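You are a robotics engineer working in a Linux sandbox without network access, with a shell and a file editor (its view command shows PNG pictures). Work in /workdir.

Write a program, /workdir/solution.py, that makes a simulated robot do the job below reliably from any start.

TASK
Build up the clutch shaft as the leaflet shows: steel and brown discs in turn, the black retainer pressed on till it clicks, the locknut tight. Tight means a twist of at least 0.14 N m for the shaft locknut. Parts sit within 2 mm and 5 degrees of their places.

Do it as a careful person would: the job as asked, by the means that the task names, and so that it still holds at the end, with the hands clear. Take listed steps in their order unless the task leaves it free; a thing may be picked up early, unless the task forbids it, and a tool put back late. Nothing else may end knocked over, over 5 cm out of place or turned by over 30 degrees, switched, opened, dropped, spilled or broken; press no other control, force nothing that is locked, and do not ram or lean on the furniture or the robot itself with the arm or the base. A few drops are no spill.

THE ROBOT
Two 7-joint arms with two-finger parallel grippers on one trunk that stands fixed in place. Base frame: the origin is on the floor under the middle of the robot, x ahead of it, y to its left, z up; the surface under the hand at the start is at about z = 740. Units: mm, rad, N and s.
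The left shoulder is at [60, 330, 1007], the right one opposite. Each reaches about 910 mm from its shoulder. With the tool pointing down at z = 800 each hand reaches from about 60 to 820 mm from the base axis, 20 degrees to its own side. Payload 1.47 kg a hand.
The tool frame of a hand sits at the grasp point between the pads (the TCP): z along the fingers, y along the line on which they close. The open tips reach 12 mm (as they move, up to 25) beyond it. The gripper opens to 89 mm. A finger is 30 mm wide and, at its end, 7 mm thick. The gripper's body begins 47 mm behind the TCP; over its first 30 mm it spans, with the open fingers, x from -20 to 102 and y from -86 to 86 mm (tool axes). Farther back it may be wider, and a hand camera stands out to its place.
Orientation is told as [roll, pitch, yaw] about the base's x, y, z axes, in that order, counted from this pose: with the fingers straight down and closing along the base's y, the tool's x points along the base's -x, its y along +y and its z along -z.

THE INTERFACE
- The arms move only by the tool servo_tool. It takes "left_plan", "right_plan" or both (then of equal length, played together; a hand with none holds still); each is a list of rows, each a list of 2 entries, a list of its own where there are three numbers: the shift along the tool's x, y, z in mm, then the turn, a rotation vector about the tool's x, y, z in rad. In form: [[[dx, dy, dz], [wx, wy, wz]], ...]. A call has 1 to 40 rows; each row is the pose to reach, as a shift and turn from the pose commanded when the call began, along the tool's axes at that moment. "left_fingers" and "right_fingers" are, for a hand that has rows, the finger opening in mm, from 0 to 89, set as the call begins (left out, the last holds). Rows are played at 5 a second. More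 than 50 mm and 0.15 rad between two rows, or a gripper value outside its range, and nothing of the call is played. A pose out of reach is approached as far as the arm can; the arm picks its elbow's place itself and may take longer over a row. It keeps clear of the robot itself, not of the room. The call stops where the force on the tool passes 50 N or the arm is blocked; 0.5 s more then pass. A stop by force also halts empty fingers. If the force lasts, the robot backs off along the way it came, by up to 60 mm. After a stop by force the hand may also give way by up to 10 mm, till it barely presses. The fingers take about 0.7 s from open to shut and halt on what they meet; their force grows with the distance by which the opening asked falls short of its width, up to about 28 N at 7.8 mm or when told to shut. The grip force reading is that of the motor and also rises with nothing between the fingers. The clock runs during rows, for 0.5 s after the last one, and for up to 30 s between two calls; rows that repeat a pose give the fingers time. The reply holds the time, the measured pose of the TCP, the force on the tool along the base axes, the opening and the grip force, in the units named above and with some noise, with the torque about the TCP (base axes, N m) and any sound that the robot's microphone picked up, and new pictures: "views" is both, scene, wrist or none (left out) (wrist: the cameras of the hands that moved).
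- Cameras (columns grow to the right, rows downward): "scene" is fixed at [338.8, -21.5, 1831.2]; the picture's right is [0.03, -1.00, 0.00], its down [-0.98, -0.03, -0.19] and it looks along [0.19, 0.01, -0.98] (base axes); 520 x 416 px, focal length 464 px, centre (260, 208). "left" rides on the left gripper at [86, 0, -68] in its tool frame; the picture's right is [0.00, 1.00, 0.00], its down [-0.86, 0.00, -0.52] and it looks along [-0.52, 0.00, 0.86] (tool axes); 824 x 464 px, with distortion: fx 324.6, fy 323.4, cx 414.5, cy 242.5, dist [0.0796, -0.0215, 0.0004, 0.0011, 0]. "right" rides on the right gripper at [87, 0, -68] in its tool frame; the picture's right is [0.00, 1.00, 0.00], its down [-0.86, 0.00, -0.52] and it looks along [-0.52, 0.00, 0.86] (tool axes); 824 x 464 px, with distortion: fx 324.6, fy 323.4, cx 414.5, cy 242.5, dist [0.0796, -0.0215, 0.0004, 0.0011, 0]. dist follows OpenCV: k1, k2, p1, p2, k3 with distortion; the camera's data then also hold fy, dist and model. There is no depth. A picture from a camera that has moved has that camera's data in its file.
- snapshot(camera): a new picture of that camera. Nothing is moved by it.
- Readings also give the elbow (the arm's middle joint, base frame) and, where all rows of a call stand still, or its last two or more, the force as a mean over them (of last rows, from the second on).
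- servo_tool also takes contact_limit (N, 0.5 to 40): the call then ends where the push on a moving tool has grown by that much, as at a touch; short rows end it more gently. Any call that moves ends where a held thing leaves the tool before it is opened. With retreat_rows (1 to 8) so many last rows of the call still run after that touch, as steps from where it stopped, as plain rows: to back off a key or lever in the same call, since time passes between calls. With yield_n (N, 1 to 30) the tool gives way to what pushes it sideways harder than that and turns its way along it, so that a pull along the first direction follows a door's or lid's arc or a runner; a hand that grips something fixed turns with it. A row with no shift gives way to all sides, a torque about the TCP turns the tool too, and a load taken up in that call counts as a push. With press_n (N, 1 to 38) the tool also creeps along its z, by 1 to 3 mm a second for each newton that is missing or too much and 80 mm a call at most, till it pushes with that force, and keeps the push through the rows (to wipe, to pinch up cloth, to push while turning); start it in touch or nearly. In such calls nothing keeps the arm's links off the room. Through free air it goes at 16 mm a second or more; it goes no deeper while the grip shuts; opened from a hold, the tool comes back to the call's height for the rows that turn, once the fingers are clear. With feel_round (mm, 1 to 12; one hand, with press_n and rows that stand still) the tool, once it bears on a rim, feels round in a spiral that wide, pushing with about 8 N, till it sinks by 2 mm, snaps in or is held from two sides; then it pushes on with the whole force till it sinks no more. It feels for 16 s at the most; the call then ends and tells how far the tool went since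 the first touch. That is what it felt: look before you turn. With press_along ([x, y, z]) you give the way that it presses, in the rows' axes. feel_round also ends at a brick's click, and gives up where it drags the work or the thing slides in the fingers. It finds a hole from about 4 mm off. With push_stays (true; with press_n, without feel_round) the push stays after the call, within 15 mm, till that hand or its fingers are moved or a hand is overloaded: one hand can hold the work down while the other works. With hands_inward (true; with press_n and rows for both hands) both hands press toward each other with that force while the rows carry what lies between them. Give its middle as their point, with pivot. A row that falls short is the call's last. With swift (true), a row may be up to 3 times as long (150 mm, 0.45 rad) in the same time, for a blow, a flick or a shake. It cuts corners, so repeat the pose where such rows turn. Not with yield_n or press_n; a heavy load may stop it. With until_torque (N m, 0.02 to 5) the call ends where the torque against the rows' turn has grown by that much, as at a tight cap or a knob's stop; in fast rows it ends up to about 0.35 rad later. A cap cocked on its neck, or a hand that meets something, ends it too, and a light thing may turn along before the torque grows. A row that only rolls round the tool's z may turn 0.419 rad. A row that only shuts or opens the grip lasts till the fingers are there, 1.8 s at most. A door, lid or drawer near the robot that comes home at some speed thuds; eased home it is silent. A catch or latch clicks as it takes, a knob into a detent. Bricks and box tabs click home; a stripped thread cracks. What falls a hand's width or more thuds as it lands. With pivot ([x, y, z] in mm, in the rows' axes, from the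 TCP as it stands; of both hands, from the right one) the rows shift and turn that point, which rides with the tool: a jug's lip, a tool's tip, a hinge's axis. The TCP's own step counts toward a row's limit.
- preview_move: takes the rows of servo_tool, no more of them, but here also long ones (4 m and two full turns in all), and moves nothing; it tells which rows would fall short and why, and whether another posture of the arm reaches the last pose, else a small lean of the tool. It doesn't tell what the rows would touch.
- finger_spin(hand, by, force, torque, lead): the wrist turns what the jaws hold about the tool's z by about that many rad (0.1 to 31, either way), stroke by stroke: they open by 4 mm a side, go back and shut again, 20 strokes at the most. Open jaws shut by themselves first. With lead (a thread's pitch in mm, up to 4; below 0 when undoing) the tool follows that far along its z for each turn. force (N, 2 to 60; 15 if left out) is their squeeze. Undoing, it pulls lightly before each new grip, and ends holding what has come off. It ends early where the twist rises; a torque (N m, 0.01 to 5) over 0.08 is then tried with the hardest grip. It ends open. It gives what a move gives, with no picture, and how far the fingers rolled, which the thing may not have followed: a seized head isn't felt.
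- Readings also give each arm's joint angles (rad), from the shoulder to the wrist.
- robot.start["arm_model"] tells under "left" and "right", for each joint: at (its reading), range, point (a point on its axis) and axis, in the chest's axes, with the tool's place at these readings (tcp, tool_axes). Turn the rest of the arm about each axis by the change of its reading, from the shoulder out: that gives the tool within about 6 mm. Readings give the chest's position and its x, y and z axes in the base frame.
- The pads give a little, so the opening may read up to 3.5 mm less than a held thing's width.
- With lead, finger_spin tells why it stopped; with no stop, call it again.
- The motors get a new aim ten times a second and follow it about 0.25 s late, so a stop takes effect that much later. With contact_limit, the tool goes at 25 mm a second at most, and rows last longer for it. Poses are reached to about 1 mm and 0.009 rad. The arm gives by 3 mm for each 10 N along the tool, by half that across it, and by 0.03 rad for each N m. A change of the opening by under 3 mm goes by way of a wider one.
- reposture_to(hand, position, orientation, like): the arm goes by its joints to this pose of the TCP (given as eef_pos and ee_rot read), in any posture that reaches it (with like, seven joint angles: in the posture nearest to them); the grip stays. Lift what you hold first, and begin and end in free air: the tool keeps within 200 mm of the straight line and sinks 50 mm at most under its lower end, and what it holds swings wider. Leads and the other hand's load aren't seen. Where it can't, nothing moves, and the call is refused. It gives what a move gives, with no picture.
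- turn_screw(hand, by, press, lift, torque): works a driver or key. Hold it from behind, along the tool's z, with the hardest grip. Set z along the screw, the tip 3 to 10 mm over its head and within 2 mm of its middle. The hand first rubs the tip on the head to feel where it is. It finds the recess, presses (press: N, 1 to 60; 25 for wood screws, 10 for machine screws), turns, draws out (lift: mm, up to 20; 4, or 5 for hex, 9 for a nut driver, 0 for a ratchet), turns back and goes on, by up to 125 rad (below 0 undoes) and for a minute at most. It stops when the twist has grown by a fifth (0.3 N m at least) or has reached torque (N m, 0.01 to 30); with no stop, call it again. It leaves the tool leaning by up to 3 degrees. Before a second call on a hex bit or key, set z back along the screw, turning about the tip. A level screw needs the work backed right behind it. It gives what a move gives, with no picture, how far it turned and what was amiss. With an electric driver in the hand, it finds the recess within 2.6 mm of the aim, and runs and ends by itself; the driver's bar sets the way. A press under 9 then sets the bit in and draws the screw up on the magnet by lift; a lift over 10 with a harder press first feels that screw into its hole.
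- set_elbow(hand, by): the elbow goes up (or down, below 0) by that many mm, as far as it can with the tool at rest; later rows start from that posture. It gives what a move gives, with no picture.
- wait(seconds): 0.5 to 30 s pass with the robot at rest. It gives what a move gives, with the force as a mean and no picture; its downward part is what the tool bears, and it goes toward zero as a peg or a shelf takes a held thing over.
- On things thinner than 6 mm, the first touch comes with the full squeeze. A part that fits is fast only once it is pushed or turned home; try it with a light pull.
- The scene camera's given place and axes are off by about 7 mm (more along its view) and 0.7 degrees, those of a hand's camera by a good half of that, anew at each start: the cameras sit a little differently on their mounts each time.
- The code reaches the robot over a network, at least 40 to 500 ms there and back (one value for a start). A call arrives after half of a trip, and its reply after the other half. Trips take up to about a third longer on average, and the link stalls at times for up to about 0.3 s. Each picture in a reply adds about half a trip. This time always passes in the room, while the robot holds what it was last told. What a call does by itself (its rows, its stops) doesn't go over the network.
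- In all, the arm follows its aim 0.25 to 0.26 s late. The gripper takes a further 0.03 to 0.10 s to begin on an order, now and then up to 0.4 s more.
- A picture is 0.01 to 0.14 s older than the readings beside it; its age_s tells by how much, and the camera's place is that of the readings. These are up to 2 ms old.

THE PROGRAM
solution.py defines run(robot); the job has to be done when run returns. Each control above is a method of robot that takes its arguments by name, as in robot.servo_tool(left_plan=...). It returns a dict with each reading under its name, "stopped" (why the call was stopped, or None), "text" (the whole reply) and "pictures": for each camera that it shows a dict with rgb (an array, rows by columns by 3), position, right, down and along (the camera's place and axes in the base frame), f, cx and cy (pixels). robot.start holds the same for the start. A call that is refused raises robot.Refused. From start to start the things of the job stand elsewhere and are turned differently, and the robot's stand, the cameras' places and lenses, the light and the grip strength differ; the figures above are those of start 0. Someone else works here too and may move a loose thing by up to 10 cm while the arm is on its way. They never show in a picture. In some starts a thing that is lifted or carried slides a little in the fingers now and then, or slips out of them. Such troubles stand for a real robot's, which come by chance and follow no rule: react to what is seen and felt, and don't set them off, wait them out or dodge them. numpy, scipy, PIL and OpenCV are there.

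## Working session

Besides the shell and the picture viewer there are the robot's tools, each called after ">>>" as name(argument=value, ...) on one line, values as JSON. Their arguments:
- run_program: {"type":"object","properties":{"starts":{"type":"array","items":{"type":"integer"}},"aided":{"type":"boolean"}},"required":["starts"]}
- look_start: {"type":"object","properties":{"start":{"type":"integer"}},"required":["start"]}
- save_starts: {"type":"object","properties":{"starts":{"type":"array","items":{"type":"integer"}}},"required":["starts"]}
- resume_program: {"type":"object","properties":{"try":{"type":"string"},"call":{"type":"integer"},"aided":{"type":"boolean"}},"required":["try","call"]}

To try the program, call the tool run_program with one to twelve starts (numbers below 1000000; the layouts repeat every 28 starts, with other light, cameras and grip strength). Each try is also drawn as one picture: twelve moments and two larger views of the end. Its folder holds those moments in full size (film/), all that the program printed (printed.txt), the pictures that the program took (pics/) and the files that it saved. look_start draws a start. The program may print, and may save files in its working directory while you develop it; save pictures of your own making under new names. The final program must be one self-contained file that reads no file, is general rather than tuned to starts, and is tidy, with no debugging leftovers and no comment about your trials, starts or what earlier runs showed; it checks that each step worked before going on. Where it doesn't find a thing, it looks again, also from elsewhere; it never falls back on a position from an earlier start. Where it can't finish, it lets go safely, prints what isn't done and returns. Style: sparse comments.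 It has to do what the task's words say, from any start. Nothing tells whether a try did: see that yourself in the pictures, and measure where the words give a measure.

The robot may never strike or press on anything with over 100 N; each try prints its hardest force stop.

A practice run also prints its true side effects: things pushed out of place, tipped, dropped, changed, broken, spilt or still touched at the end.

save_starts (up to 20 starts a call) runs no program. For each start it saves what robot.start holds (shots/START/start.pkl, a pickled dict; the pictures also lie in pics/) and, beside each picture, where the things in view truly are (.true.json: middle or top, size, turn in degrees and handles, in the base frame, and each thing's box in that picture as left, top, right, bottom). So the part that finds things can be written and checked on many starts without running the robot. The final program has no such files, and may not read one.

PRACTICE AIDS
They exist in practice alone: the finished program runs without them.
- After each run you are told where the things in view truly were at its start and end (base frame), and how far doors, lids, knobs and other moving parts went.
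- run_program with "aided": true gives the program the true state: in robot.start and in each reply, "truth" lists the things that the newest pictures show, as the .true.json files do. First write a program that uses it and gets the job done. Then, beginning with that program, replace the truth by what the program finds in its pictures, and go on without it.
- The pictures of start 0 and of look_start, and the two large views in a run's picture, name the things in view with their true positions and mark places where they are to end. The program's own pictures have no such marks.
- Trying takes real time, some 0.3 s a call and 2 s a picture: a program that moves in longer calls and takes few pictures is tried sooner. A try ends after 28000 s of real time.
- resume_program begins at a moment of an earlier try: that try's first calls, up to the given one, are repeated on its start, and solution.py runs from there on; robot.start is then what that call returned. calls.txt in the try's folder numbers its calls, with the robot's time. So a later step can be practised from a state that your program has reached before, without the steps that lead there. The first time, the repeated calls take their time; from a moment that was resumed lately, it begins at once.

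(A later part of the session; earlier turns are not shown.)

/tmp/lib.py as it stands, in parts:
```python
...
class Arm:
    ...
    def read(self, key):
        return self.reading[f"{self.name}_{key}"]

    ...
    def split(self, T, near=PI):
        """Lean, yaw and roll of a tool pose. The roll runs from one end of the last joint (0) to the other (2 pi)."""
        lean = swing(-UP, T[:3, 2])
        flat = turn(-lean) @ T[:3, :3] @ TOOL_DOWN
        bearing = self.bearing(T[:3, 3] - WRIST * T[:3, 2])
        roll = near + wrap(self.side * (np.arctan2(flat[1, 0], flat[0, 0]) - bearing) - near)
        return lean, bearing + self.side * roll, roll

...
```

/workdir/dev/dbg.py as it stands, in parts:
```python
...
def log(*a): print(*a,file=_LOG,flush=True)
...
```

View /workdir/dev/m.png

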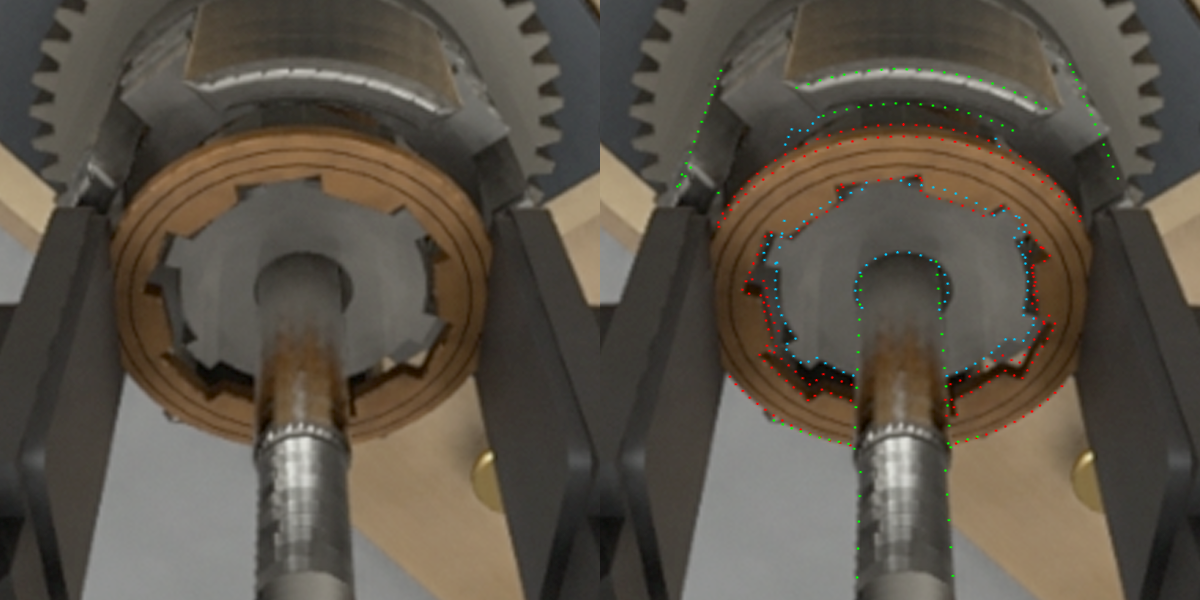

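```bash
cd /workdir/dev; cat > t_w.py <<'E'
import re,sys,glob,numpy as np
for d in sorted(glob.glob('/workdir/runs/01[57]_*')):
    L=open(d+'/log.txt').read().split('\n')
    for i,l in enumerate(L):
        m=re.match(r'  before (.*?) \[.*yaw (-?\d+) m',l)
        if not m or m[1] not in sys.argv[1:]: continue
        g=[x for x in L[i+1:i+6] if re.search(r' w [\d.]+ (2\d|1\d)\.',x)]
        if not g: continue
        yaw=np.degrees(eval(re.findall(r'\[.*?\]',g[0])[1])[2]); w=re.search(r' w ([\d.]+)',g[0])[1]
        ty=re.search(r'dyaw (\S+)',l)
        h=[x for x in L[i+1:i+14] if 'in hand' in x]
        print(d[-10:],m[1],'rel %.0f'%((yaw+90-float(m[2]))%30),'w',w,h and re.search(r'yaw (\S+)',h[0])[1], h and [re.search(r'yaw (\S+)',x)[1] for x in L[i+1:i+16] if 'hover hub' in x][:1])
E
python t_w.py "brown disc"; for p in piston spring retainer hub washer pinion bearing; do python t_w.py $p | awk '{printf "%s ", $6} END{print $2}'; done
```

```text
015_start0 brown disc rel 16 w 53.1 58 ['58']
015_start0 brown disc rel 0 w 53.0 59 ['59']
015_start0 brown disc rel 15 w 53.0 58 ['75']
015_start2 brown disc rel 15 w 53.2 58 ['-0']
015_start2 brown disc rel 0 w 53.2 59 ['59']
015_start2 brown disc rel 15 w 53.5 57 ['60']
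015_start3 brown disc rel 15 w 53.1 [] []
015_start3 brown disc rel 30 w 55.1 30 ['84']
015_start3 brown disc rel 0 w 53.2 24 ['90']
015_start3 brown disc rel 15 w 54.0 32 ['90']
017_start0 brown disc rel 15 w 53.2 59 ['1']
017_start0 brown disc rel 30 w 53.2 60 ['120']
017_start0 brown disc rel 15 w 53.2 60 ['121']
017_start2 brown disc rel 15 w 53.1 56 ['59']
017_start3 brown disc rel 30 w 53.4 58 ['179']
017_start3 brown disc rel 15 w 53.3 62 ['59']
017_start3 brown disc rel 0 w 51.4 70 ['179']
23.4 24.3 23.1 23.3 23.5 22.1 22.6 23.3 24.0 piston
28.9 28.7 29.2 28.4 28.7 28.8 30.2 spring
29.6 29.5 28.7 29.7 29.6 28.5 retainer
38.0 38.4 38.4 37.9 38.0 38.0 38.0 38.1 hub
26.9 26.9 26.7 26.8 washer
49.3 50.8 50.6 49.5 pinion
29.7 32.0 29.6 29.6 bearing
```

```bash
cd /workdir; for r in 017_start0 017_start3; do grep -B3 "slipped" runs/$r/log.txt | cut -c1-260 | sed -E 's/q \[[^]]*\]//'; done
```

```text
      #47 94s l servo [445.3, 98.6, 782.7] [-0.129, -0.213, 0.555] F [-0.3, 0.7, -1.0] w 36.7 0.0  
      #48 95s l servo [445.1, 98.7, 782.9] [-0.129, -0.213, 0.555] F [-0.6, -0.6, -0.4] w 23.3 28.6  
      #49 97s l servo [437.8, 98.3, 832.0] [-0.129, -0.213, 0.555] F [-0.4, 0.2, 0.8] w 15.7 2.6  
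MISHAP the piston slipped from the fingers
--
      #172 319s l servo [640.5, 186.7, 779.2] [0.0, -0.004, 1.583] F [-1.1, 0.3, -0.7] w 67.9 27.6  
      #173 322s l servo [640.5, 186.4, 829.5] [0.0, -0.004, 1.583] F [0.1, 0.1, -0.5] w 67.9 28.0  
      #175 324s l servo [605.1, 102.5, 941.0] [-0.002, 0.005, 1.571] F [-0.3, -0.7, -0.1] w 0.0 22.2  heard: thud | stopped in row 9 (left hand): the held thing left the tool
MISHAP the steel disc slipped from the fingers
      #48 104s l servo [618.8, 189.6, 790.4] [0.002, -0.003, 2.087] F [-1.0, -0.5, 0.3] w 22.6 23.8  
      #49 106s l servo [618.0, 189.8, 839.7] [0.0, -0.003, 2.087] F [-0.6, 0.2, -0.4] w 22.6 24.2  
      #51 108s l servo [603.3, 162.0, 938.7] [0.0, 0.0, 1.973] F [-1.6, -2.0, 0.8] w 0.0 19.6  stopped in row 7 (left hand): the held thing left the tool
MISHAP the piston slipped from the fingers
--
      #85 153s l servo [620.2, 192.6, 789.6] [0.0, -0.003, -1.311] F [-0.6, 0.3, 0.2] w 23.3 24.1  
      #86 155s l servo [620.5, 192.2, 840.3] [0.0, -0.003, -1.311] F [0.7, 0.0, -0.7] w 23.3 23.7  
      #88 157s l servo [602.0, 160.2, 939.5] [-0.002, 0.002, -1.377] F [-1.4, -1.1, 0.0] w 0.0 19.4  stopped in row 7 (left hand): the held thing left the tool
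MISHAP the piston slipped from the fingers
--
      #151 256s l servo [651.4, 473.2, 776.9] [0.145, 0.454, 1.848] F [-0.4, 1.1, -0.5] w 28.8 23.7  
      #152 258s l servo [651.2, 488.0, 823.9] [0.145, 0.452, 1.849] F [-0.4, -0.2, 0.3] w 28.8 23.9  
      #154 262s l servo [605.0, 289.3, 906.4] [0.042, 0.22, 1.695] F [-0.7, -3.6, 0.8] w 0.1 19.0  heard: thud | stopped in row 11 (left hand): the held thing left the tool
MISHAP the spring slipped from the fingers
--
      #290 471s l servo [709.4, 185.3, 778.2] [0.004, -0.002, 1.571] F [-0.2, -0.7, 0.5] w 82.0 0.0  
      #291 473s l servo [709.5, 185.4, 778.5] [0.002, -0.002, 1.571] F [-0.2, 0.6, -0.3] w 68.0 23.6  
      #292 475s l servo [710.2, 184.9, 827.2] [0.0, 0.0, 1.571] F [-0.5, -0.1, -0.9] w 0.0 19.1  stopped in row 7 (left hand): the held thing left the tool
MISHAP the steel disc slipped from the fingers
```

```bash
cd /workdir; ls; ls dev; wc -l dev/p*.py; cat dev/build.sh dev/edit.py dev/dig.sh
```

```text
dev
pics
runs
shots
solution.py
start0
ba.py
base.py
build.sh
cam.py
collect.py
data.py
dbg.py
dig.sh
edit.py
exp.py
last.sh
m.png
m2.png
meas.py
mont.py
p1_motion.py
p2_camera.py
p3_shapes.py
p4_fit.py
p5_search.py
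p6_plan.py
p7_job.py
pm.py
sh.py
sv.py
t_cal.py
t_cal2.py
t_cal3.py
t_cl.py
t_close.py
t_cloud.py
t_col.py
t_crop.py
t_dims.py
t_find.py
t_finger.py
t_fit0.py
t_fp.py
t_lat.py
t_nut.py
t_plan.py
t_pv.py
t_pv2.py
t_spots.py
t_w.py
t_z.py
x_lat.py
x_slot.py
  264 dev/p1_motion.py
  168 dev/p2_camera.py
  123 dev/p3_shapes.py
  150 dev/p4_fit.py
  198 dev/p5_search.py
  228 dev/p6_plan.py
  650 dev/p7_job.py
    9 dev/pm.py
 1790 total
#!/bin/bash
# build.sh [final | RUNDIR N]   (N = parts still to do, for resume_program at the call logged by KEEP N)
cd /workdir/dev
if [ "$1" = final ]; then cat p[0-9]_*.py | grep -v '#D$' | sed 's/#F //' > ../solution.py; else cat p[0-9]_*.py dbg.py > ../solution.py
[ -n "$2" ] && echo "RESUME='/workdir/runs/$1/state$2.pkl'" >> ../solution.py && grep "KEEP $2 " ../runs/$1/log.txt; fi
python -m py_compile ../solution.py && wc -l ../solution.py; rm -rf ../__pycache__
def sub(f,*pairs):
    s=open('/workdir/dev/'+f).read()
    for a,b in zip(pairs[::2],pairs[1::2]):
        assert s.count(a)==1,(f,a,s.count(a))
        s=s.replace(a,b)
    open('/workdir/dev/'+f,'w').write(s)
def between(f,a,b,new):
    s=open('/workdir/dev/'+f).read()
    assert s.count(a)==1,(f,a,s.count(a))
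    i=s.index(a); j=s.index(b,i+len(a)) if b else len(s)
    open('/workdir/dev/'+f,'w').write(s[:i]+new+s[j:])
#!/bin/bash
# dig.sh RUN... : digest of logs
for r in "$@"; do echo "== $r"; grep -E "STEP|MISHAP|foot|heights|top |rim |misfit|no route|Traceback|REFUSED" /workdir/runs/$r/log.txt | tr '\n' ';' | sed 's/STEP/\n/g; s/  */ /g; s/\[ /[/g; s/ \]/]/g; s/misfit /m/g; s/heights/h/g; s/ disc//g' | cut -c1-${W:-330}; echo; tail -n 2 /workdir/runs/$r/printed.txt | cut -c1-200; done
```

```bash
cd /workdir/dev; cat p1_motion.py p2_camera.py p3_shapes.py
```

```text
"""Builds up the clutch shaft. Units: mm, rad, N. Poses are 4 x 4 matrices in the base frame."""
from collections import namedtuple
from functools import cache, cached_property
from itertools import combinations, product

import cv2
import numpy as np
from scipy.optimize import least_squares, linear_sum_assignment
from scipy.spatial.transform import Rotation

PI = np.pi
UP = np.array([0.0, 0.0, 1.0])
TOOL_DOWN = np.diag([-1.0, 1.0, -1.0])
SIDE = {"left": 1, "right": -1}
TABLE_Z, BOARD_Z, PEG_Z = 740.0, 752.0, 761.0
WRIST = 247.0


class Trouble(Exception):
    """A step that cannot be finished."""


class Mishap(Exception):
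    """An attempt that went wrong and can be made again."""


# ---------------------------------------------------------------- geometry

def unit(v):
    v = np.asarray(v, float)
    return v / np.maximum(np.linalg.norm(v, axis=-1, keepdims=True), 1e-9)


def turn(vector):
    return cv2.Rodrigues(np.array(vector, float))[0]


def turn_vector(R):
    return Rotation.from_matrix(R).as_rotvec()


def about_z(angle):
    return turn([0, 0, angle])


def frame(p=(0, 0, 0), R=np.eye(3)):
    T = np.eye(4)
    T[:3, :3], T[:3, 3] = R, p
    return T


def inverse(T):
    return frame(-T[:3, :3].T @ T[:3, 3], T[:3, :3].T)


def apply(T, points):
    return np.asarray(points, float) @ T[:3, :3].T + T[:3, 3]


def shifted(T, by):
    return frame(T[:3, 3] + by, T[:3, :3])


def distance(A, B):
    return np.linalg.norm(A[:3, 3] - B[:3, 3])


def angle_between(a, b):
    return np.arccos(np.clip(unit(a) @ unit(b), -1, 1))


def swing(a, b):
    """The shortest turn vector that takes direction a to b."""
    axis = np.cross(a, b)
    return (unit(axis) if np.linalg.norm(axis) > 1e-8 else np.array([1.0, 0, 0])) * angle_between(a, b)


def wrap(angle, period=2 * PI):
    return (angle + period / 2) % period - period / 2


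def heading(T):
    flat = turn(-swing(UP, T[:3, 2])) @ T[:3, :3]
    return np.arctan2(flat[1, 0], flat[0, 0])


def tool_pose(p, yaw=0.0, lean=0.0):
    """Fingers down, turned by yaw, the tips leaning away from the hand camera."""
    return frame(p, about_z(yaw) @ turn([0, -lean, 0]) @ TOOL_DOWN)


def tip_reach(opening):
    """How far the finger tips stand beyond the TCP."""
    return np.sqrt(55.0 ** 2 - ((opening - 18.6) / 2) ** 2) - 29.8


# ---------------------------------------------------------------- arms

class Arm:
    def __init__(self, robot, name):
        self.robot, self.name, self.side = robot, name, SIDE[name]
        self.reading = robot.start
        self.shoulder = np.array(robot.start["chest position"]) + robot.start["arm_model"][name]["point"][0]
        self.mount_error, self.camera_offset, self.pictures, self.grey = np.zeros(6), np.zeros(3), 0, None
        self.heard = ""
        self.resync()

    def read(self, key):
        return self.reading[f"{self.name}_{key}"]

    @property
    def opening(self):
        return self.read("grip_width")

    @property
    def twist(self):
        return abs(self.read("joint angles")[2])

    @property
    def force(self):
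        return np.array(self.reading.get(f"{self.name}_mean force", self.read("contact_force")))

    def measured(self):
        return frame(self.read("eef_pos"), Rotation.from_euler("xyz", self.read("ee_rot")).as_matrix() @ TOOL_DOWN)

    def resync(self):
        self.aim, self.samples = self.measured(), 1

    def call(self, control, **arguments):
        self.reading = getattr(self.robot, control)(**arguments)
        self.heard += str(self.reading.get("heard", ""))
        return self.reading

    def bearing(self, p):
        return np.arctan2(*(np.asarray(p)[:2] - self.shoulder[:2])[::-1])

    def split(self, T, near=PI):
        """Lean, yaw and roll of a tool pose. The roll runs from one end of the last joint (0) to the other (2 pi)."""
        lean = swing(-UP, T[:3, 2])
        flat = turn(-lean) @ T[:3, :3] @ TOOL_DOWN
        bearing = self.bearing(T[:3, 3] - WRIST * T[:3, 2])
        roll = near + wrap(self.side * (np.arctan2(flat[1, 0], flat[0, 0]) - bearing) - near)
        return lean, bearing + self.side * roll, roll

    def path(self, stops, step=45.0, angle=0.13):
        poses, A, roll = [], self.aim, self.read("joint angles")[6] + PI
        lean_a, yaw_a, roll = self.split(A, roll)
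        for B in stops:
            small = np.linalg.norm(turn_vector(A[:3, :3].T @ B[:3, :3])) < 0.2 and distance(A, B) < 100
            lean_b, yaw_b, roll = self.split(B, roll if small else PI)
            swept = np.hypot(np.linalg.norm(lean_b - lean_a), yaw_b - yaw_a)
            count = int(max(1, np.ceil(distance(A, B) / step), np.ceil(swept / angle)))
            for s in np.arange(1, count + 1) / count:
                R = turn(lean_a + s * (lean_b - lean_a)) @ about_z(yaw_a + s * (yaw_b - yaw_a)) @ TOOL_DOWN
                poses.append(frame(A[:3, 3] + s * (B[:3, 3] - A[:3, 3]), R))
            A, lean_a, yaw_a = B, lean_b, yaw_b
        return poses

    def rows(self, poses):
        rows, last = [], np.zeros(3)
        for T in poses:
            step = inverse(self.aim) @ T
            w = turn_vector(step[:3, :3])
            last = min((w, w - 2 * PI * unit(w)), key=lambda v: np.linalg.norm(v - last))
            rows.append([step[:3, 3].tolist(), last.tolist()])
        return rows

    def slack(self, poses):
        """How much farther the arm could stretch, by the lengths of its links."""
        z = poses[..., :3, 2]
        wrist = poses[..., :3, 3] - WRIST * z - self.shoulder
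        along = (wrist * z).sum(-1)
        return 645 - np.hypot(along, np.linalg.norm(wrist - along[..., None] * z, axis=-1) - 76)

    def strain(self, poses):
        """0 for a comfortable pose, more towards the ends of the reach and of the last joint, 100 beyond them."""
        x, z, slack = poses[..., :3, 0], poses[..., :3, 2], self.slack(poses)
        flat = x - (z - UP) * (x[..., 2] / np.minimum(z[..., 2] - 1, -0.01))[..., None]
        wrist = poses[..., :3, 3] - WRIST * z - self.shoulder
        roll = self.side * (np.arctan2(-flat[..., 1], -flat[..., 0]) - np.arctan2(wrist[..., 1], wrist[..., 0]))
        margin = abs(wrap(roll))
        return (np.maximum(0, 25 - slack) / 20 + 1.5 * np.maximum(0, 1.1 - margin) + 0.1 * (wrap(roll) < 0)
                + np.maximum(0, 260 - np.hypot(wrist[..., 0], wrist[..., 1])) / 50 + 100 * ((slack < 3) | (margin < 0.3)))

    def can_follow(self, stops):
        poses = self.path(stops, step=400, angle=0.7)
        try:
            reply = self.robot.preview_move(**{f"{self.name}_plan": self.rows(poses)})
        except self.robot.Refused:
            return False
        return "fall short" not in reply["text"]

    def move(self, *stops, step=45.0, rest=0, fingers=None, **options):
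        """Goes through the stops on straight lines; tells whether it got to the last."""
        poses = self.path(stops or [self.aim], step=step)
        poses += poses[-1:] * rest
        if fingers is not None:
            options[f"{self.name}_fingers"] = float(np.clip(fingers, 0, 89))
        while poses:
            count = min(len(poses), 40)
            if np.linalg.norm(self.rows(poses[:count])[-1][1]) > 2.8:
                count = min(count, 20)
            batch, poses = poses[:count], poses[count:]
            self.call("servo_tool", **{f"{self.name}_plan": self.rows(batch)}, **options)
            if not self.track([self.aim] + batch):
                return False
        return True

    def track(self, poses):
        """Keeps the estimate of the commanded pose, which single readings give only roughly."""
        now, goal = self.measured(), poses[-1]
        if self.reading["stopped"]:
            line = np.concatenate([np.linspace(a[:3, 3], b[:3, 3], 40) for a, b in zip(poses, poses[1:])])
            gaps = np.linalg.norm(line - now[:3, 3], axis=1)
            if gaps.min() < 2.5 and np.allclose(poses[0][:3, :3], goal[:3, :3], atol=0.02):
                self.aim = frame(line[gaps.argmin()], goal[:3, :3])
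            else:
                self.resync()
            return False
        error = turn_vector(now[:3, :3] @ goal[:3, :3].T)
        free = np.linalg.norm(self.force) < 3.5
        if free and (distance(now, goal) > 4 or np.linalg.norm(error) > 0.04):
            self.resync()
            return False
        self.aim = goal
        if free:
            self.samples = min(self.samples + 1, 7)
            self.aim = frame(goal[:3, 3] + (now[:3, 3] - goal[:3, 3]) / self.samples,
                             turn(error / self.samples) @ goal[:3, :3])
        return True

    def nudge(self, goal):
        """A fine sideways move. The joints stick and then jump, so it can take several tries."""
        R = goal[:3, :3] @ self.measured()[:3, :3].T @ self.aim[:3, :3]
        for attempt in range(6):
            error = (goal - self.measured())[:3, 3]
            if attempt and np.linalg.norm(error[:2]) < 0.3:
                return
            self.move(frame(self.aim[:3, 3] + error * [0.8, 0.8, 0.5], R), rest=1)

    def reposture(self, T):
        """Goes to a pose by the joints, ending with the elbow straight above the line of the arm."""
        joints = self.read("joint angles")
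        like = [-self.side * self.bearing(T[:3, 3] - WRIST * T[:3, 2]), 0, 0, joints[3], 0, joints[5], self.split(T)[2] - PI]
        try:
            self.call("reposture_to", hand=self.name, position=T[:3, 3].tolist(), like=[float(q) for q in like],
                      orientation=Rotation.from_matrix(T[:3, :3] @ TOOL_DOWN).as_euler("xyz").tolist())
        except self.robot.Refused:
            return False
        self.resync()
        return True

    def grip(self, opening):
        self.move(rest=3, fingers=opening)

    def look(self):
        """A picture, placed so that it agrees with the arm's own readings."""
        picture = self.robot.snapshot(camera=self.name)["pictures"][self.name]
        self.pictures += 1
        gap = np.subtract(self.read("eef_pos"), View(picture, 0, self.mount_error).tool[:3, 3])
        self.camera_offset += (gap - self.camera_offset) / min(self.pictures, 4)
        view = View(picture, self.opening, self.mount_error, self.camera_offset)
        view.grey = self.grey
        return view


# ---------------------------------------------------------------- cameras

class View:
    """One picture of a hand camera, with the pose of the tool that took it."""

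    MOUNT = frame([86.5, 0, -68.35], turn([0, -0.5438, 0]) @ about_z(PI / 2))

    def __init__(self, picture, opening, mount_error, offset=0.0):
        self.rgb, self.opening = picture["rgb"], opening
        self.K = np.array([[picture["f"], 0, picture["cx"]],
                           [0, picture.get("fy", picture["f"]), picture["cy"]], [0, 0, 1]], float)
        self.dist = np.array(picture.get("dist", np.zeros(5)), float)
        axes = np.array([picture["right"], picture["down"], picture["along"]]).T
        self.given = frame(np.add(picture["position"], offset), Rotation.from_matrix(axes).as_matrix())
        self.tool = self.given @ inverse(self.MOUNT)
        self.fields = {}
        self.remount(mount_error)

    def remount(self, error):
        self.pose = self.given @ frame(error[:3], turn(error[3:]))
        self.eye, self.axes = self.pose[:3, 3], self.pose[:3, :3]

    def project(self, points):
        q = (np.asarray(points, float) - self.eye) @ self.axes
        depth = np.maximum(q[..., 2], 1e-3)
        x, y = np.clip(q[..., 0] / depth, -1.8, 1.8), np.clip(q[..., 1] / depth, -1.3, 1.3)
        k1, k2, p1, p2, k3 = self.dist
        r = x * x + y * y
        g = 1 + r * (k1 + r * (k2 + r * k3))
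        u = x * g + 2 * p1 * x * y + p2 * (r + 2 * x * x)
        v = y * g + p1 * (r + 2 * y * y) + 2 * p2 * x * y
        return np.stack([self.K[0, 0] * u + self.K[0, 2], self.K[1, 1] * v + self.K[1, 2]], -1)

    def normalised(self, pixels):
        flat = cv2.undistortPointsIter(np.asarray(pixels, float).reshape(-1, 1, 2), self.K, self.dist,
                                       None, None, (cv2.TERM_CRITERIA_COUNT, 15, 0)).reshape(-1, 2)
        return np.c_[flat, np.ones(len(flat))]

    def on_level(self, pixels, z):
        rays = self.normalised(pixels) @ self.axes.T
        return self.eye + rays * ((z - self.eye[2]) / np.minimum(rays[:, 2], -1e-3))[:, None]

    def sample(self, image, pixels):
        shape = pixels.shape[:-1]
        flat = pixels.reshape(-1, 2).astype(np.float32)
        grid = np.resize(flat, (-(-len(flat) // 1024), 1024, 2))
        values = cv2.remap(image, grid, None, cv2.INTER_LINEAR)
        return values.reshape(-1, *image.shape[2:])[:len(flat)].reshape(shape + image.shape[2:])

    def scale(self, point):
        """Pixels for each mm at a point."""
        return self.K[0, 0] / max((point - self.eye) @ self.axes[:, 2], 30)

    def gradient(self, blur):
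        """Slopes along x and y of the brightness and of the warmth of the colour."""
        blur = float(0.8 * 1.35 ** np.clip(np.round(np.log(max(blur, 0.8) / 0.8) / 0.3), 0, 7))
        if ("gradient", blur) not in self.fields:
            red, green, blue = np.log(self.rgb.astype(np.float32) + 25).transpose(2, 0, 1)
            layers = [cv2.GaussianBlur(layer, (0, 0), blur * wider)
                      for layer, wider in (((red + green + blue) / 3, 1), ((red - blue) * 0.8, 1.2))]
            self.fields["gradient", blur] = np.dstack([cv2.Scharr(layer, -1, *order, scale=blur / 25)
                                                       for layer in layers for order in ((1, 0), (0, 1))])
        return self.fields["gradient", blur]

    def edge_field(self, blur):
        """Edges as vectors of their doubled angle, about 1 long whatever their contrast."""
        blur = float(round(2 * blur) / 2 if blur < 2 else min(round(blur), 6))
        if ("edges", blur) not in self.fields:
            slopes = self.gradient(blur)
            x, y = slopes[..., ::2], slopes[..., 1::2]
            energy = (slopes ** 2).sum(2)
            norm = 0.7 * (energy + cv2.GaussianBlur(energy, (0, 0), 2.5 + 1.4 * blur) + 0.009 ** 2)
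            field = np.dstack([(x * x - y * y).sum(2), 2 * (x * y).sum(2)]) * (self.clear / norm)[..., None]
            self.fields["edges", blur] = cv2.GaussianBlur(field, (0, 0), np.clip(blur, 0.4, 2.5))
        return self.fields["edges", blur]

    @cached_property
    def features(self):
        sift = cv2.SIFT_create(2500, contrastThreshold=0.01, enable_precise_upscale=True)
        keys, codes = sift.detectAndCompute(cv2.cvtColor(self.rgb, cv2.COLOR_RGB2GRAY),
                                            cv2.erode(self.clear, np.ones((15, 15))))
        if not keys:
            return [], []
        return self.normalised([key.pt for key in keys]), np.sqrt(codes / codes.sum(1, keepdims=True))

    @cached_property
    def colours(self):
        red, green, blue = np.log(self.rgb.astype(np.float32) + 8).transpose(2, 0, 1)
        return np.dstack([green, red - green, blue - green])

    @cached_property
    def clear(self):
        """1 where the fingers are not in the way."""
        mask = np.zeros(self.rgb.shape[:2], np.uint8)
        mask[5:-3, 3:-3] = 1
        half, tip = self.opening / 2, tip_reach(self.opening)
        finger = [(half, tip), (half + 7, tip), (half, tip - 50), (half + 17, tip - 45)]
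        link = [(half + 4, tip - 36), (half + 20, tip - 38), (half + 26, tip - 50), (half + 4, -60), (55, -60)]
        for side, (section, width) in product((-1, 1), ((finger, 15), (link, 13))):
            corners = [(x, side * y, z) for x in (-width, width) for y, z in section]
            hull = cv2.convexHull(np.round(self.project(apply(self.tool, corners))).astype(np.int32))
            cv2.fillConvexPoly(mask, hull, 0)
            cv2.polylines(mask, [hull], True, 0, 3)
        return mask


def match_views(views):
    """Features seen in two pictures: the numbers of the two views, the two rays, and a weight."""
    seen = [(n, *view.features) for n, view in enumerate(views) if len(view.features[0]) > 10]
    rows = [np.zeros((0, 9))]
    for (a, rays_a, codes_a), (b, rays_b, codes_b) in combinations(seen, 2):
        likeness = codes_a @ codes_b.T
        best, gaps = likeness.argmax(1), np.sqrt(np.maximum(2 + 2 * np.partition(-likeness, 1)[:, :2], 0))
        good = (gaps[:, 0] < 0.75 * gaps[:, 1]) & (likeness.argmax(0)[best] == np.arange(len(best)))
        if good.sum() > 4 and np.linalg.norm(views[a].eye - views[b].eye) > 15:
            rows.append(np.c_[np.tile([a, b, (1 + good.sum() / 40) ** -0.5], (good.sum(), 1)),
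                              rays_a[good], rays_b[best[good]]])
    rows = np.concatenate(rows)
    return rows[:, 0].astype(int), rows[:, 1].astype(int), rows[:, 3:6], rows[:, 6:], rows[:, 2]


def calibrate(views):
    """Finds how the camera really sits on its hand. Returns that, and the matched features as points in space."""
    a, b, rays_a, rays_b, weight = match_views(views)
    given, scale = np.array([view.given for view in views]), np.array([4, 4, 4, 0.006, 0.006, 0.006])

    def meet(error):
        poses = given @ frame(error[:3], turn(error[3:]))
        p, q = (np.einsum("nij,nj->ni", poses[k, :3, :3], unit(rays)) for k, rays in ((a, rays_a), (b, rays_b)))
        base, normal = poses[b, :3, 3] - poses[a, :3, 3], np.cross(p, q)
        spread = np.linalg.norm(np.c_[np.cross(base, p), np.cross(base, q)], axis=1)
        reach = (np.cross(base, q) * normal).sum(1) / np.maximum((normal ** 2).sum(1), 1e-9)
        gap = views[0].K[0, 0] * (base * normal).sum(1) / spread
        return gap, poses[a, :3, 3] + p * reach[:, None], np.linalg.norm(normal, axis=1) * np.sign(reach)

    def misses(error):
        gap, points, parallax = meet(error)
        return np.r_[gap, (points[:, 2] - BOARD_Z) * parallax / 2]

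    def cost(error):
        return weights @ np.log1p((misses(error) / 0.4) ** 2) + 0.2 * ((error / scale) ** 2).sum()

    def solve(error):
        for softness in (2.0, 0.8, 0.4):
            for _ in range(6):
                miss = misses(error)
                J = np.stack([(misses(error + 0.01 * e) - miss) / 0.01 for e in np.diag(scale)], 1)
                w = weights / (softness ** 2 + miss ** 2)
                pull = J.T @ (w * miss) + 0.2 * error / scale
                error = error - scale * np.linalg.solve(J.T @ (J * w[:, None]) + 0.2 * np.eye(6), pull)
        return error

    gap, points, parallax = meet(np.zeros(6))
    usable = (abs(gap) < 15) & (parallax > 0) & (points[:, 2] > TABLE_Z - 50)
    if usable.sum() < 40:
        raise Trouble("a hand camera sees too little to be calibrated")
    weights = np.r_[usable * weight, 0 * weight]
    error = min(map(solve, np.r_[np.zeros((1, 6)), np.diag(scale), -np.diag(scale)]), key=cost)
    # The features on the board then fix the height.
    gap, points, parallax = meet(error)
    weights = np.r_[usable * weight, ((abs(gap) < 0.8) & (parallax > 0.15) & (abs(points[:, 2] - BOARD_Z) < 5)) * weight]
    error = solve(error)
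    for view in views:
        view.remount(error)
    gap, points, parallax = meet(error)
    return error, points[(abs(gap) < 0.8) & (parallax > 0.15)]


# ---------------------------------------------------------------- the parts

def circle(radius, count=48):
    angles = np.linspace(0, 2 * PI, count, endpoint=False)
    return radius * np.c_[np.cos(angles), np.sin(angles)]


def repeated(corners, count):
    return np.concatenate([np.array(corners) @ about_z(2 * PI * k / count)[:2, :2].T for k in range(count)])


def toothed(root, tip, count, foot, top=None):
    """The outline of a round with teeth; foot and top are a tooth's half widths."""
    top = top or foot
    start = np.arcsin(foot / root)
    arc = np.linspace(start, 2 * PI / count - start, max(2, 36 // count))
    x = np.sqrt(tip ** 2 - top ** 2)
    return repeated([(x, -top), (x, top)] + list(root * np.c_[np.cos(arc), np.sin(arc)]), count)


def rim(outline, z, face=1, side=1, spacing=1.6):
    """Points on an edge between a level face (1 up, -1 down) and a wall (1 outer, -1 inner, 0 none)."""
    corners = circle(outline) if np.isscalar(outline) else np.asarray(outline, float)
    steps = np.roll(corners, -1, 0) - corners
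    ends = np.cumsum(np.linalg.norm(steps, axis=1))
    count = int(np.clip(ends[-1] / spacing, 14, 200))
    along = (np.arange(count) + 0.5) * ends[-1] / count
    k = np.searchsorted(ends, along)
    tangent = unit(steps[k])
    place = corners[k] + steps[k] - tangent * (ends[k] - along)[:, None]
    return np.c_[place, np.full(count, z), tangent, np.zeros(count), np.tile([face, side, ends[-1] / count], (count, 1))]


def slab(outline, low, high, side=1):
    return [rim(outline, low, -1, side), rim(outline, high, 1, side)]


def hidden(points, eye, rings):
    """Whether solid rings (inner, outer, low, high) stand between the points and the eye."""
    ray = eye - points
    x, y, z = points[..., 0], points[..., 1], points[..., 2]
    a = ray[..., 0] ** 2 + ray[..., 1] ** 2 + 1e-6
    b, c = x * ray[..., 0] + y * ray[..., 1], x * x + y * y
    rise = np.where(abs(ray[..., 2]) < 1e-3, 1e-3, ray[..., 2])
    hit = np.zeros(a.shape, bool)
    for inner, outer, low, high in rings:
        s, t = np.clip((low + 0.3 - z) / rise, 0, 1), np.clip((high - 0.3 - z) / rise, 0, 1)
        s, t = np.minimum(s, t), np.maximum(s, t)
        first, nearest, last = (c + k * (2 * b + a * k) for k in (s, np.clip(-b / a, s, t), t))
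        hit |= (t > s) & (nearest < (outer - 0.3) ** 2) & (np.maximum(first, last) > (inner + 0.3) * inner)
    return hit


class Shape:
    """What a part looks like. Its frame sits half way up its axis."""

    def __init__(self, name, rings, edges, rough=None, radius=None, order=0, reversible=False, tint="grey",
                 face=None, grain=0.8):
        self.name, self.order, self.reversible, self.tint, self.grain = name, order, reversible, tint, grain
        self.crispness = 1.0 if grain < 1 else 0.7
        self.height = max(ring[3] for ring in rings)
        self.radius = radius or max(ring[1] for ring in rings)
        middle = self.height / 2
        self.rings = np.array(rings, float) - [0, 0, middle, middle]
        self.edges = np.concatenate(edges) - np.eye(9)[2] * middle
        self.rough = np.concatenate(rough or edges)[::2] * np.r_[np.ones(8), 2] - np.eye(9)[2] * middle
        self.hull = np.concatenate([np.c_[circle(r, 24), np.full(24, z)] for _, r, *ends in self.rings for z in ends])
        self.face = np.concatenate([np.c_[circle(face or (inner + outer) / 2, 16), np.full(16, z)]
                                    for inner, outer, *ends in self.rings for z in ends])

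    def depth(self, R):
        """How far the part reaches below its middle when it is turned by R."""
        return -(self.hull @ R[2]).min()


def plain(name, hole, outer, height, marks=(), **options):
    edges = slab(outer, 0, height) + slab(hole, 0, height, -1) + [e for r in marks for e in slab(r, 0, height, 0)]
    return Shape(name, [(hole, outer, 0, height)], edges, reversible=True, **options)


def lugged(name, height, tint):
    bore = slab(21.4, 0, height, -1)
    return Shape(name, [(21.5, 27.5, 0, height)], slab(toothed(27.6, 34.8, 4, 6.9), 0, height) + bore,
                 slab(27.5, 0, height) + bore, radius=34, order=4, reversible=True, tint=tint)


HEXAGON = circle(12.4, 6)
PISTON = Shape("piston", [(9.4, 27.6, 0, 10.7), (9.4, 11.2, 10.7, 21.6)],
               slab(27.6, 0, 10.7) + [rim(11.3, 21.6)] + slab(9.4, 0, 21.6, -1))
SPRING = Shape("spring", [(12.6, 15, 0, 14)], slab(14.9, 0.6, 13.4) + slab(12.7, 0.6, 13.4, -1),
               reversible=True, tint="green")
RETAINER = plain("retainer", 9.3, 14.8, 8, tint="black")
HUB = Shape("hub", [(16, 18, 0, 22), (6.6, 18, 22, 29)],
            slab(toothed(17.9, 20.3, 6, 2.3), 0, 29) + [rim(6.6, 29, 1, -1), rim(16, 0, -1, -1)],
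            slab(18.2, 0, 29) + [rim(6.6, 29, 1, -1), rim(16, 0, -1, -1)], radius=20.5, order=6)
STEEL = lugged("steel disc", 3, "grey")
BACKING = lugged("backing disc", 8, "black")
BROWN = Shape("brown disc", [(21.5, 27.5, 0, 3)], slab(27.5, 0, 3) + slab(toothed(18.8, 21.9, 6, 5.0, 5.6), 0, 3, -1),
              slab(27.5, 0, 3) + slab(20, 0, 3, -1), order=6, reversible=True, tint="brown")
WASHER = plain("washer", 6.4, 13.9, 3, tint="brass")
PINION = Shape("pinion", [(6.2, 23.5, 0, 16)],
               [rim(toothed(21.5, 25.7, 22, 2.4, 0.8), 16)] + slab(6.2, 0, 16, -1),
               slab(23.8, 0, 16) + slab(6.2, 0, 16, -1), radius=25.6, order=22, reversible=True, grain=2.2)
BEARING = plain("bearing", 6.3, 15.8, 10, marks=(8.6, 13.3), tint="blue", face=11)
NUT = Shape("locknut", [(5.5, 14, 0, 4.2), (5.5, 11, 4.2, 14)],
            slab(14, 0, 4.2) + [rim(HEXAGON, 14)] + slab(5.7, 0, 14, -1),
            slab(14, 0, 4.2) + [rim(11.4, 14)] + slab(5.7, 0, 14, -1), order=6)

CORNERS, LEAFLET_SIZE = repeated([(1, -1)], 4), (210, 164)
SQUARE = 55 * CORNERS
RIM = np.concatenate([rim(34, 69), rim(29, 69, 1, -1)])
BASKET = Shape("basket", [(0, 55, 0, 12), (0, 49, 12, 26), (29, 34, 26, 69), (0, 8, 26, 64), (0, 5.5, 64, 100),
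                          (0, 4.7, 100, 118)],
               [rim(SQUARE, 12), RIM[abs(RIM[:, :2]).min(1) > 9], rim(4.3, 118)]
               + [rim(circle(4.3) + corner, 12, 1, 0) for corner in SQUARE * 47 / 55], radius=70, order=4)
BASKET_RIM = BASKET.edges[BASKET.edges[:, 2] == 69 - BASKET.height / 2]
BOARD = Shape("board", [(0, 0, 0, 0)], [rim(CORNERS * (150, 370), 0)], radius=400, order=2)
LEAFLET = Shape("leaflet", [(0, 0, 0, 0)], [rim(CORNERS * LEAFLET_SIZE, 0)], radius=260, order=2)

STACK = [PISTON, SPRING, RETAINER, HUB, STEEL, BROWN, STEEL, BROWN, STEEL, BROWN, BACKING, WASHER, PINION, BEARING, NUT]
PEGGED = (STEEL, BROWN, BACKING, WASHER)
```

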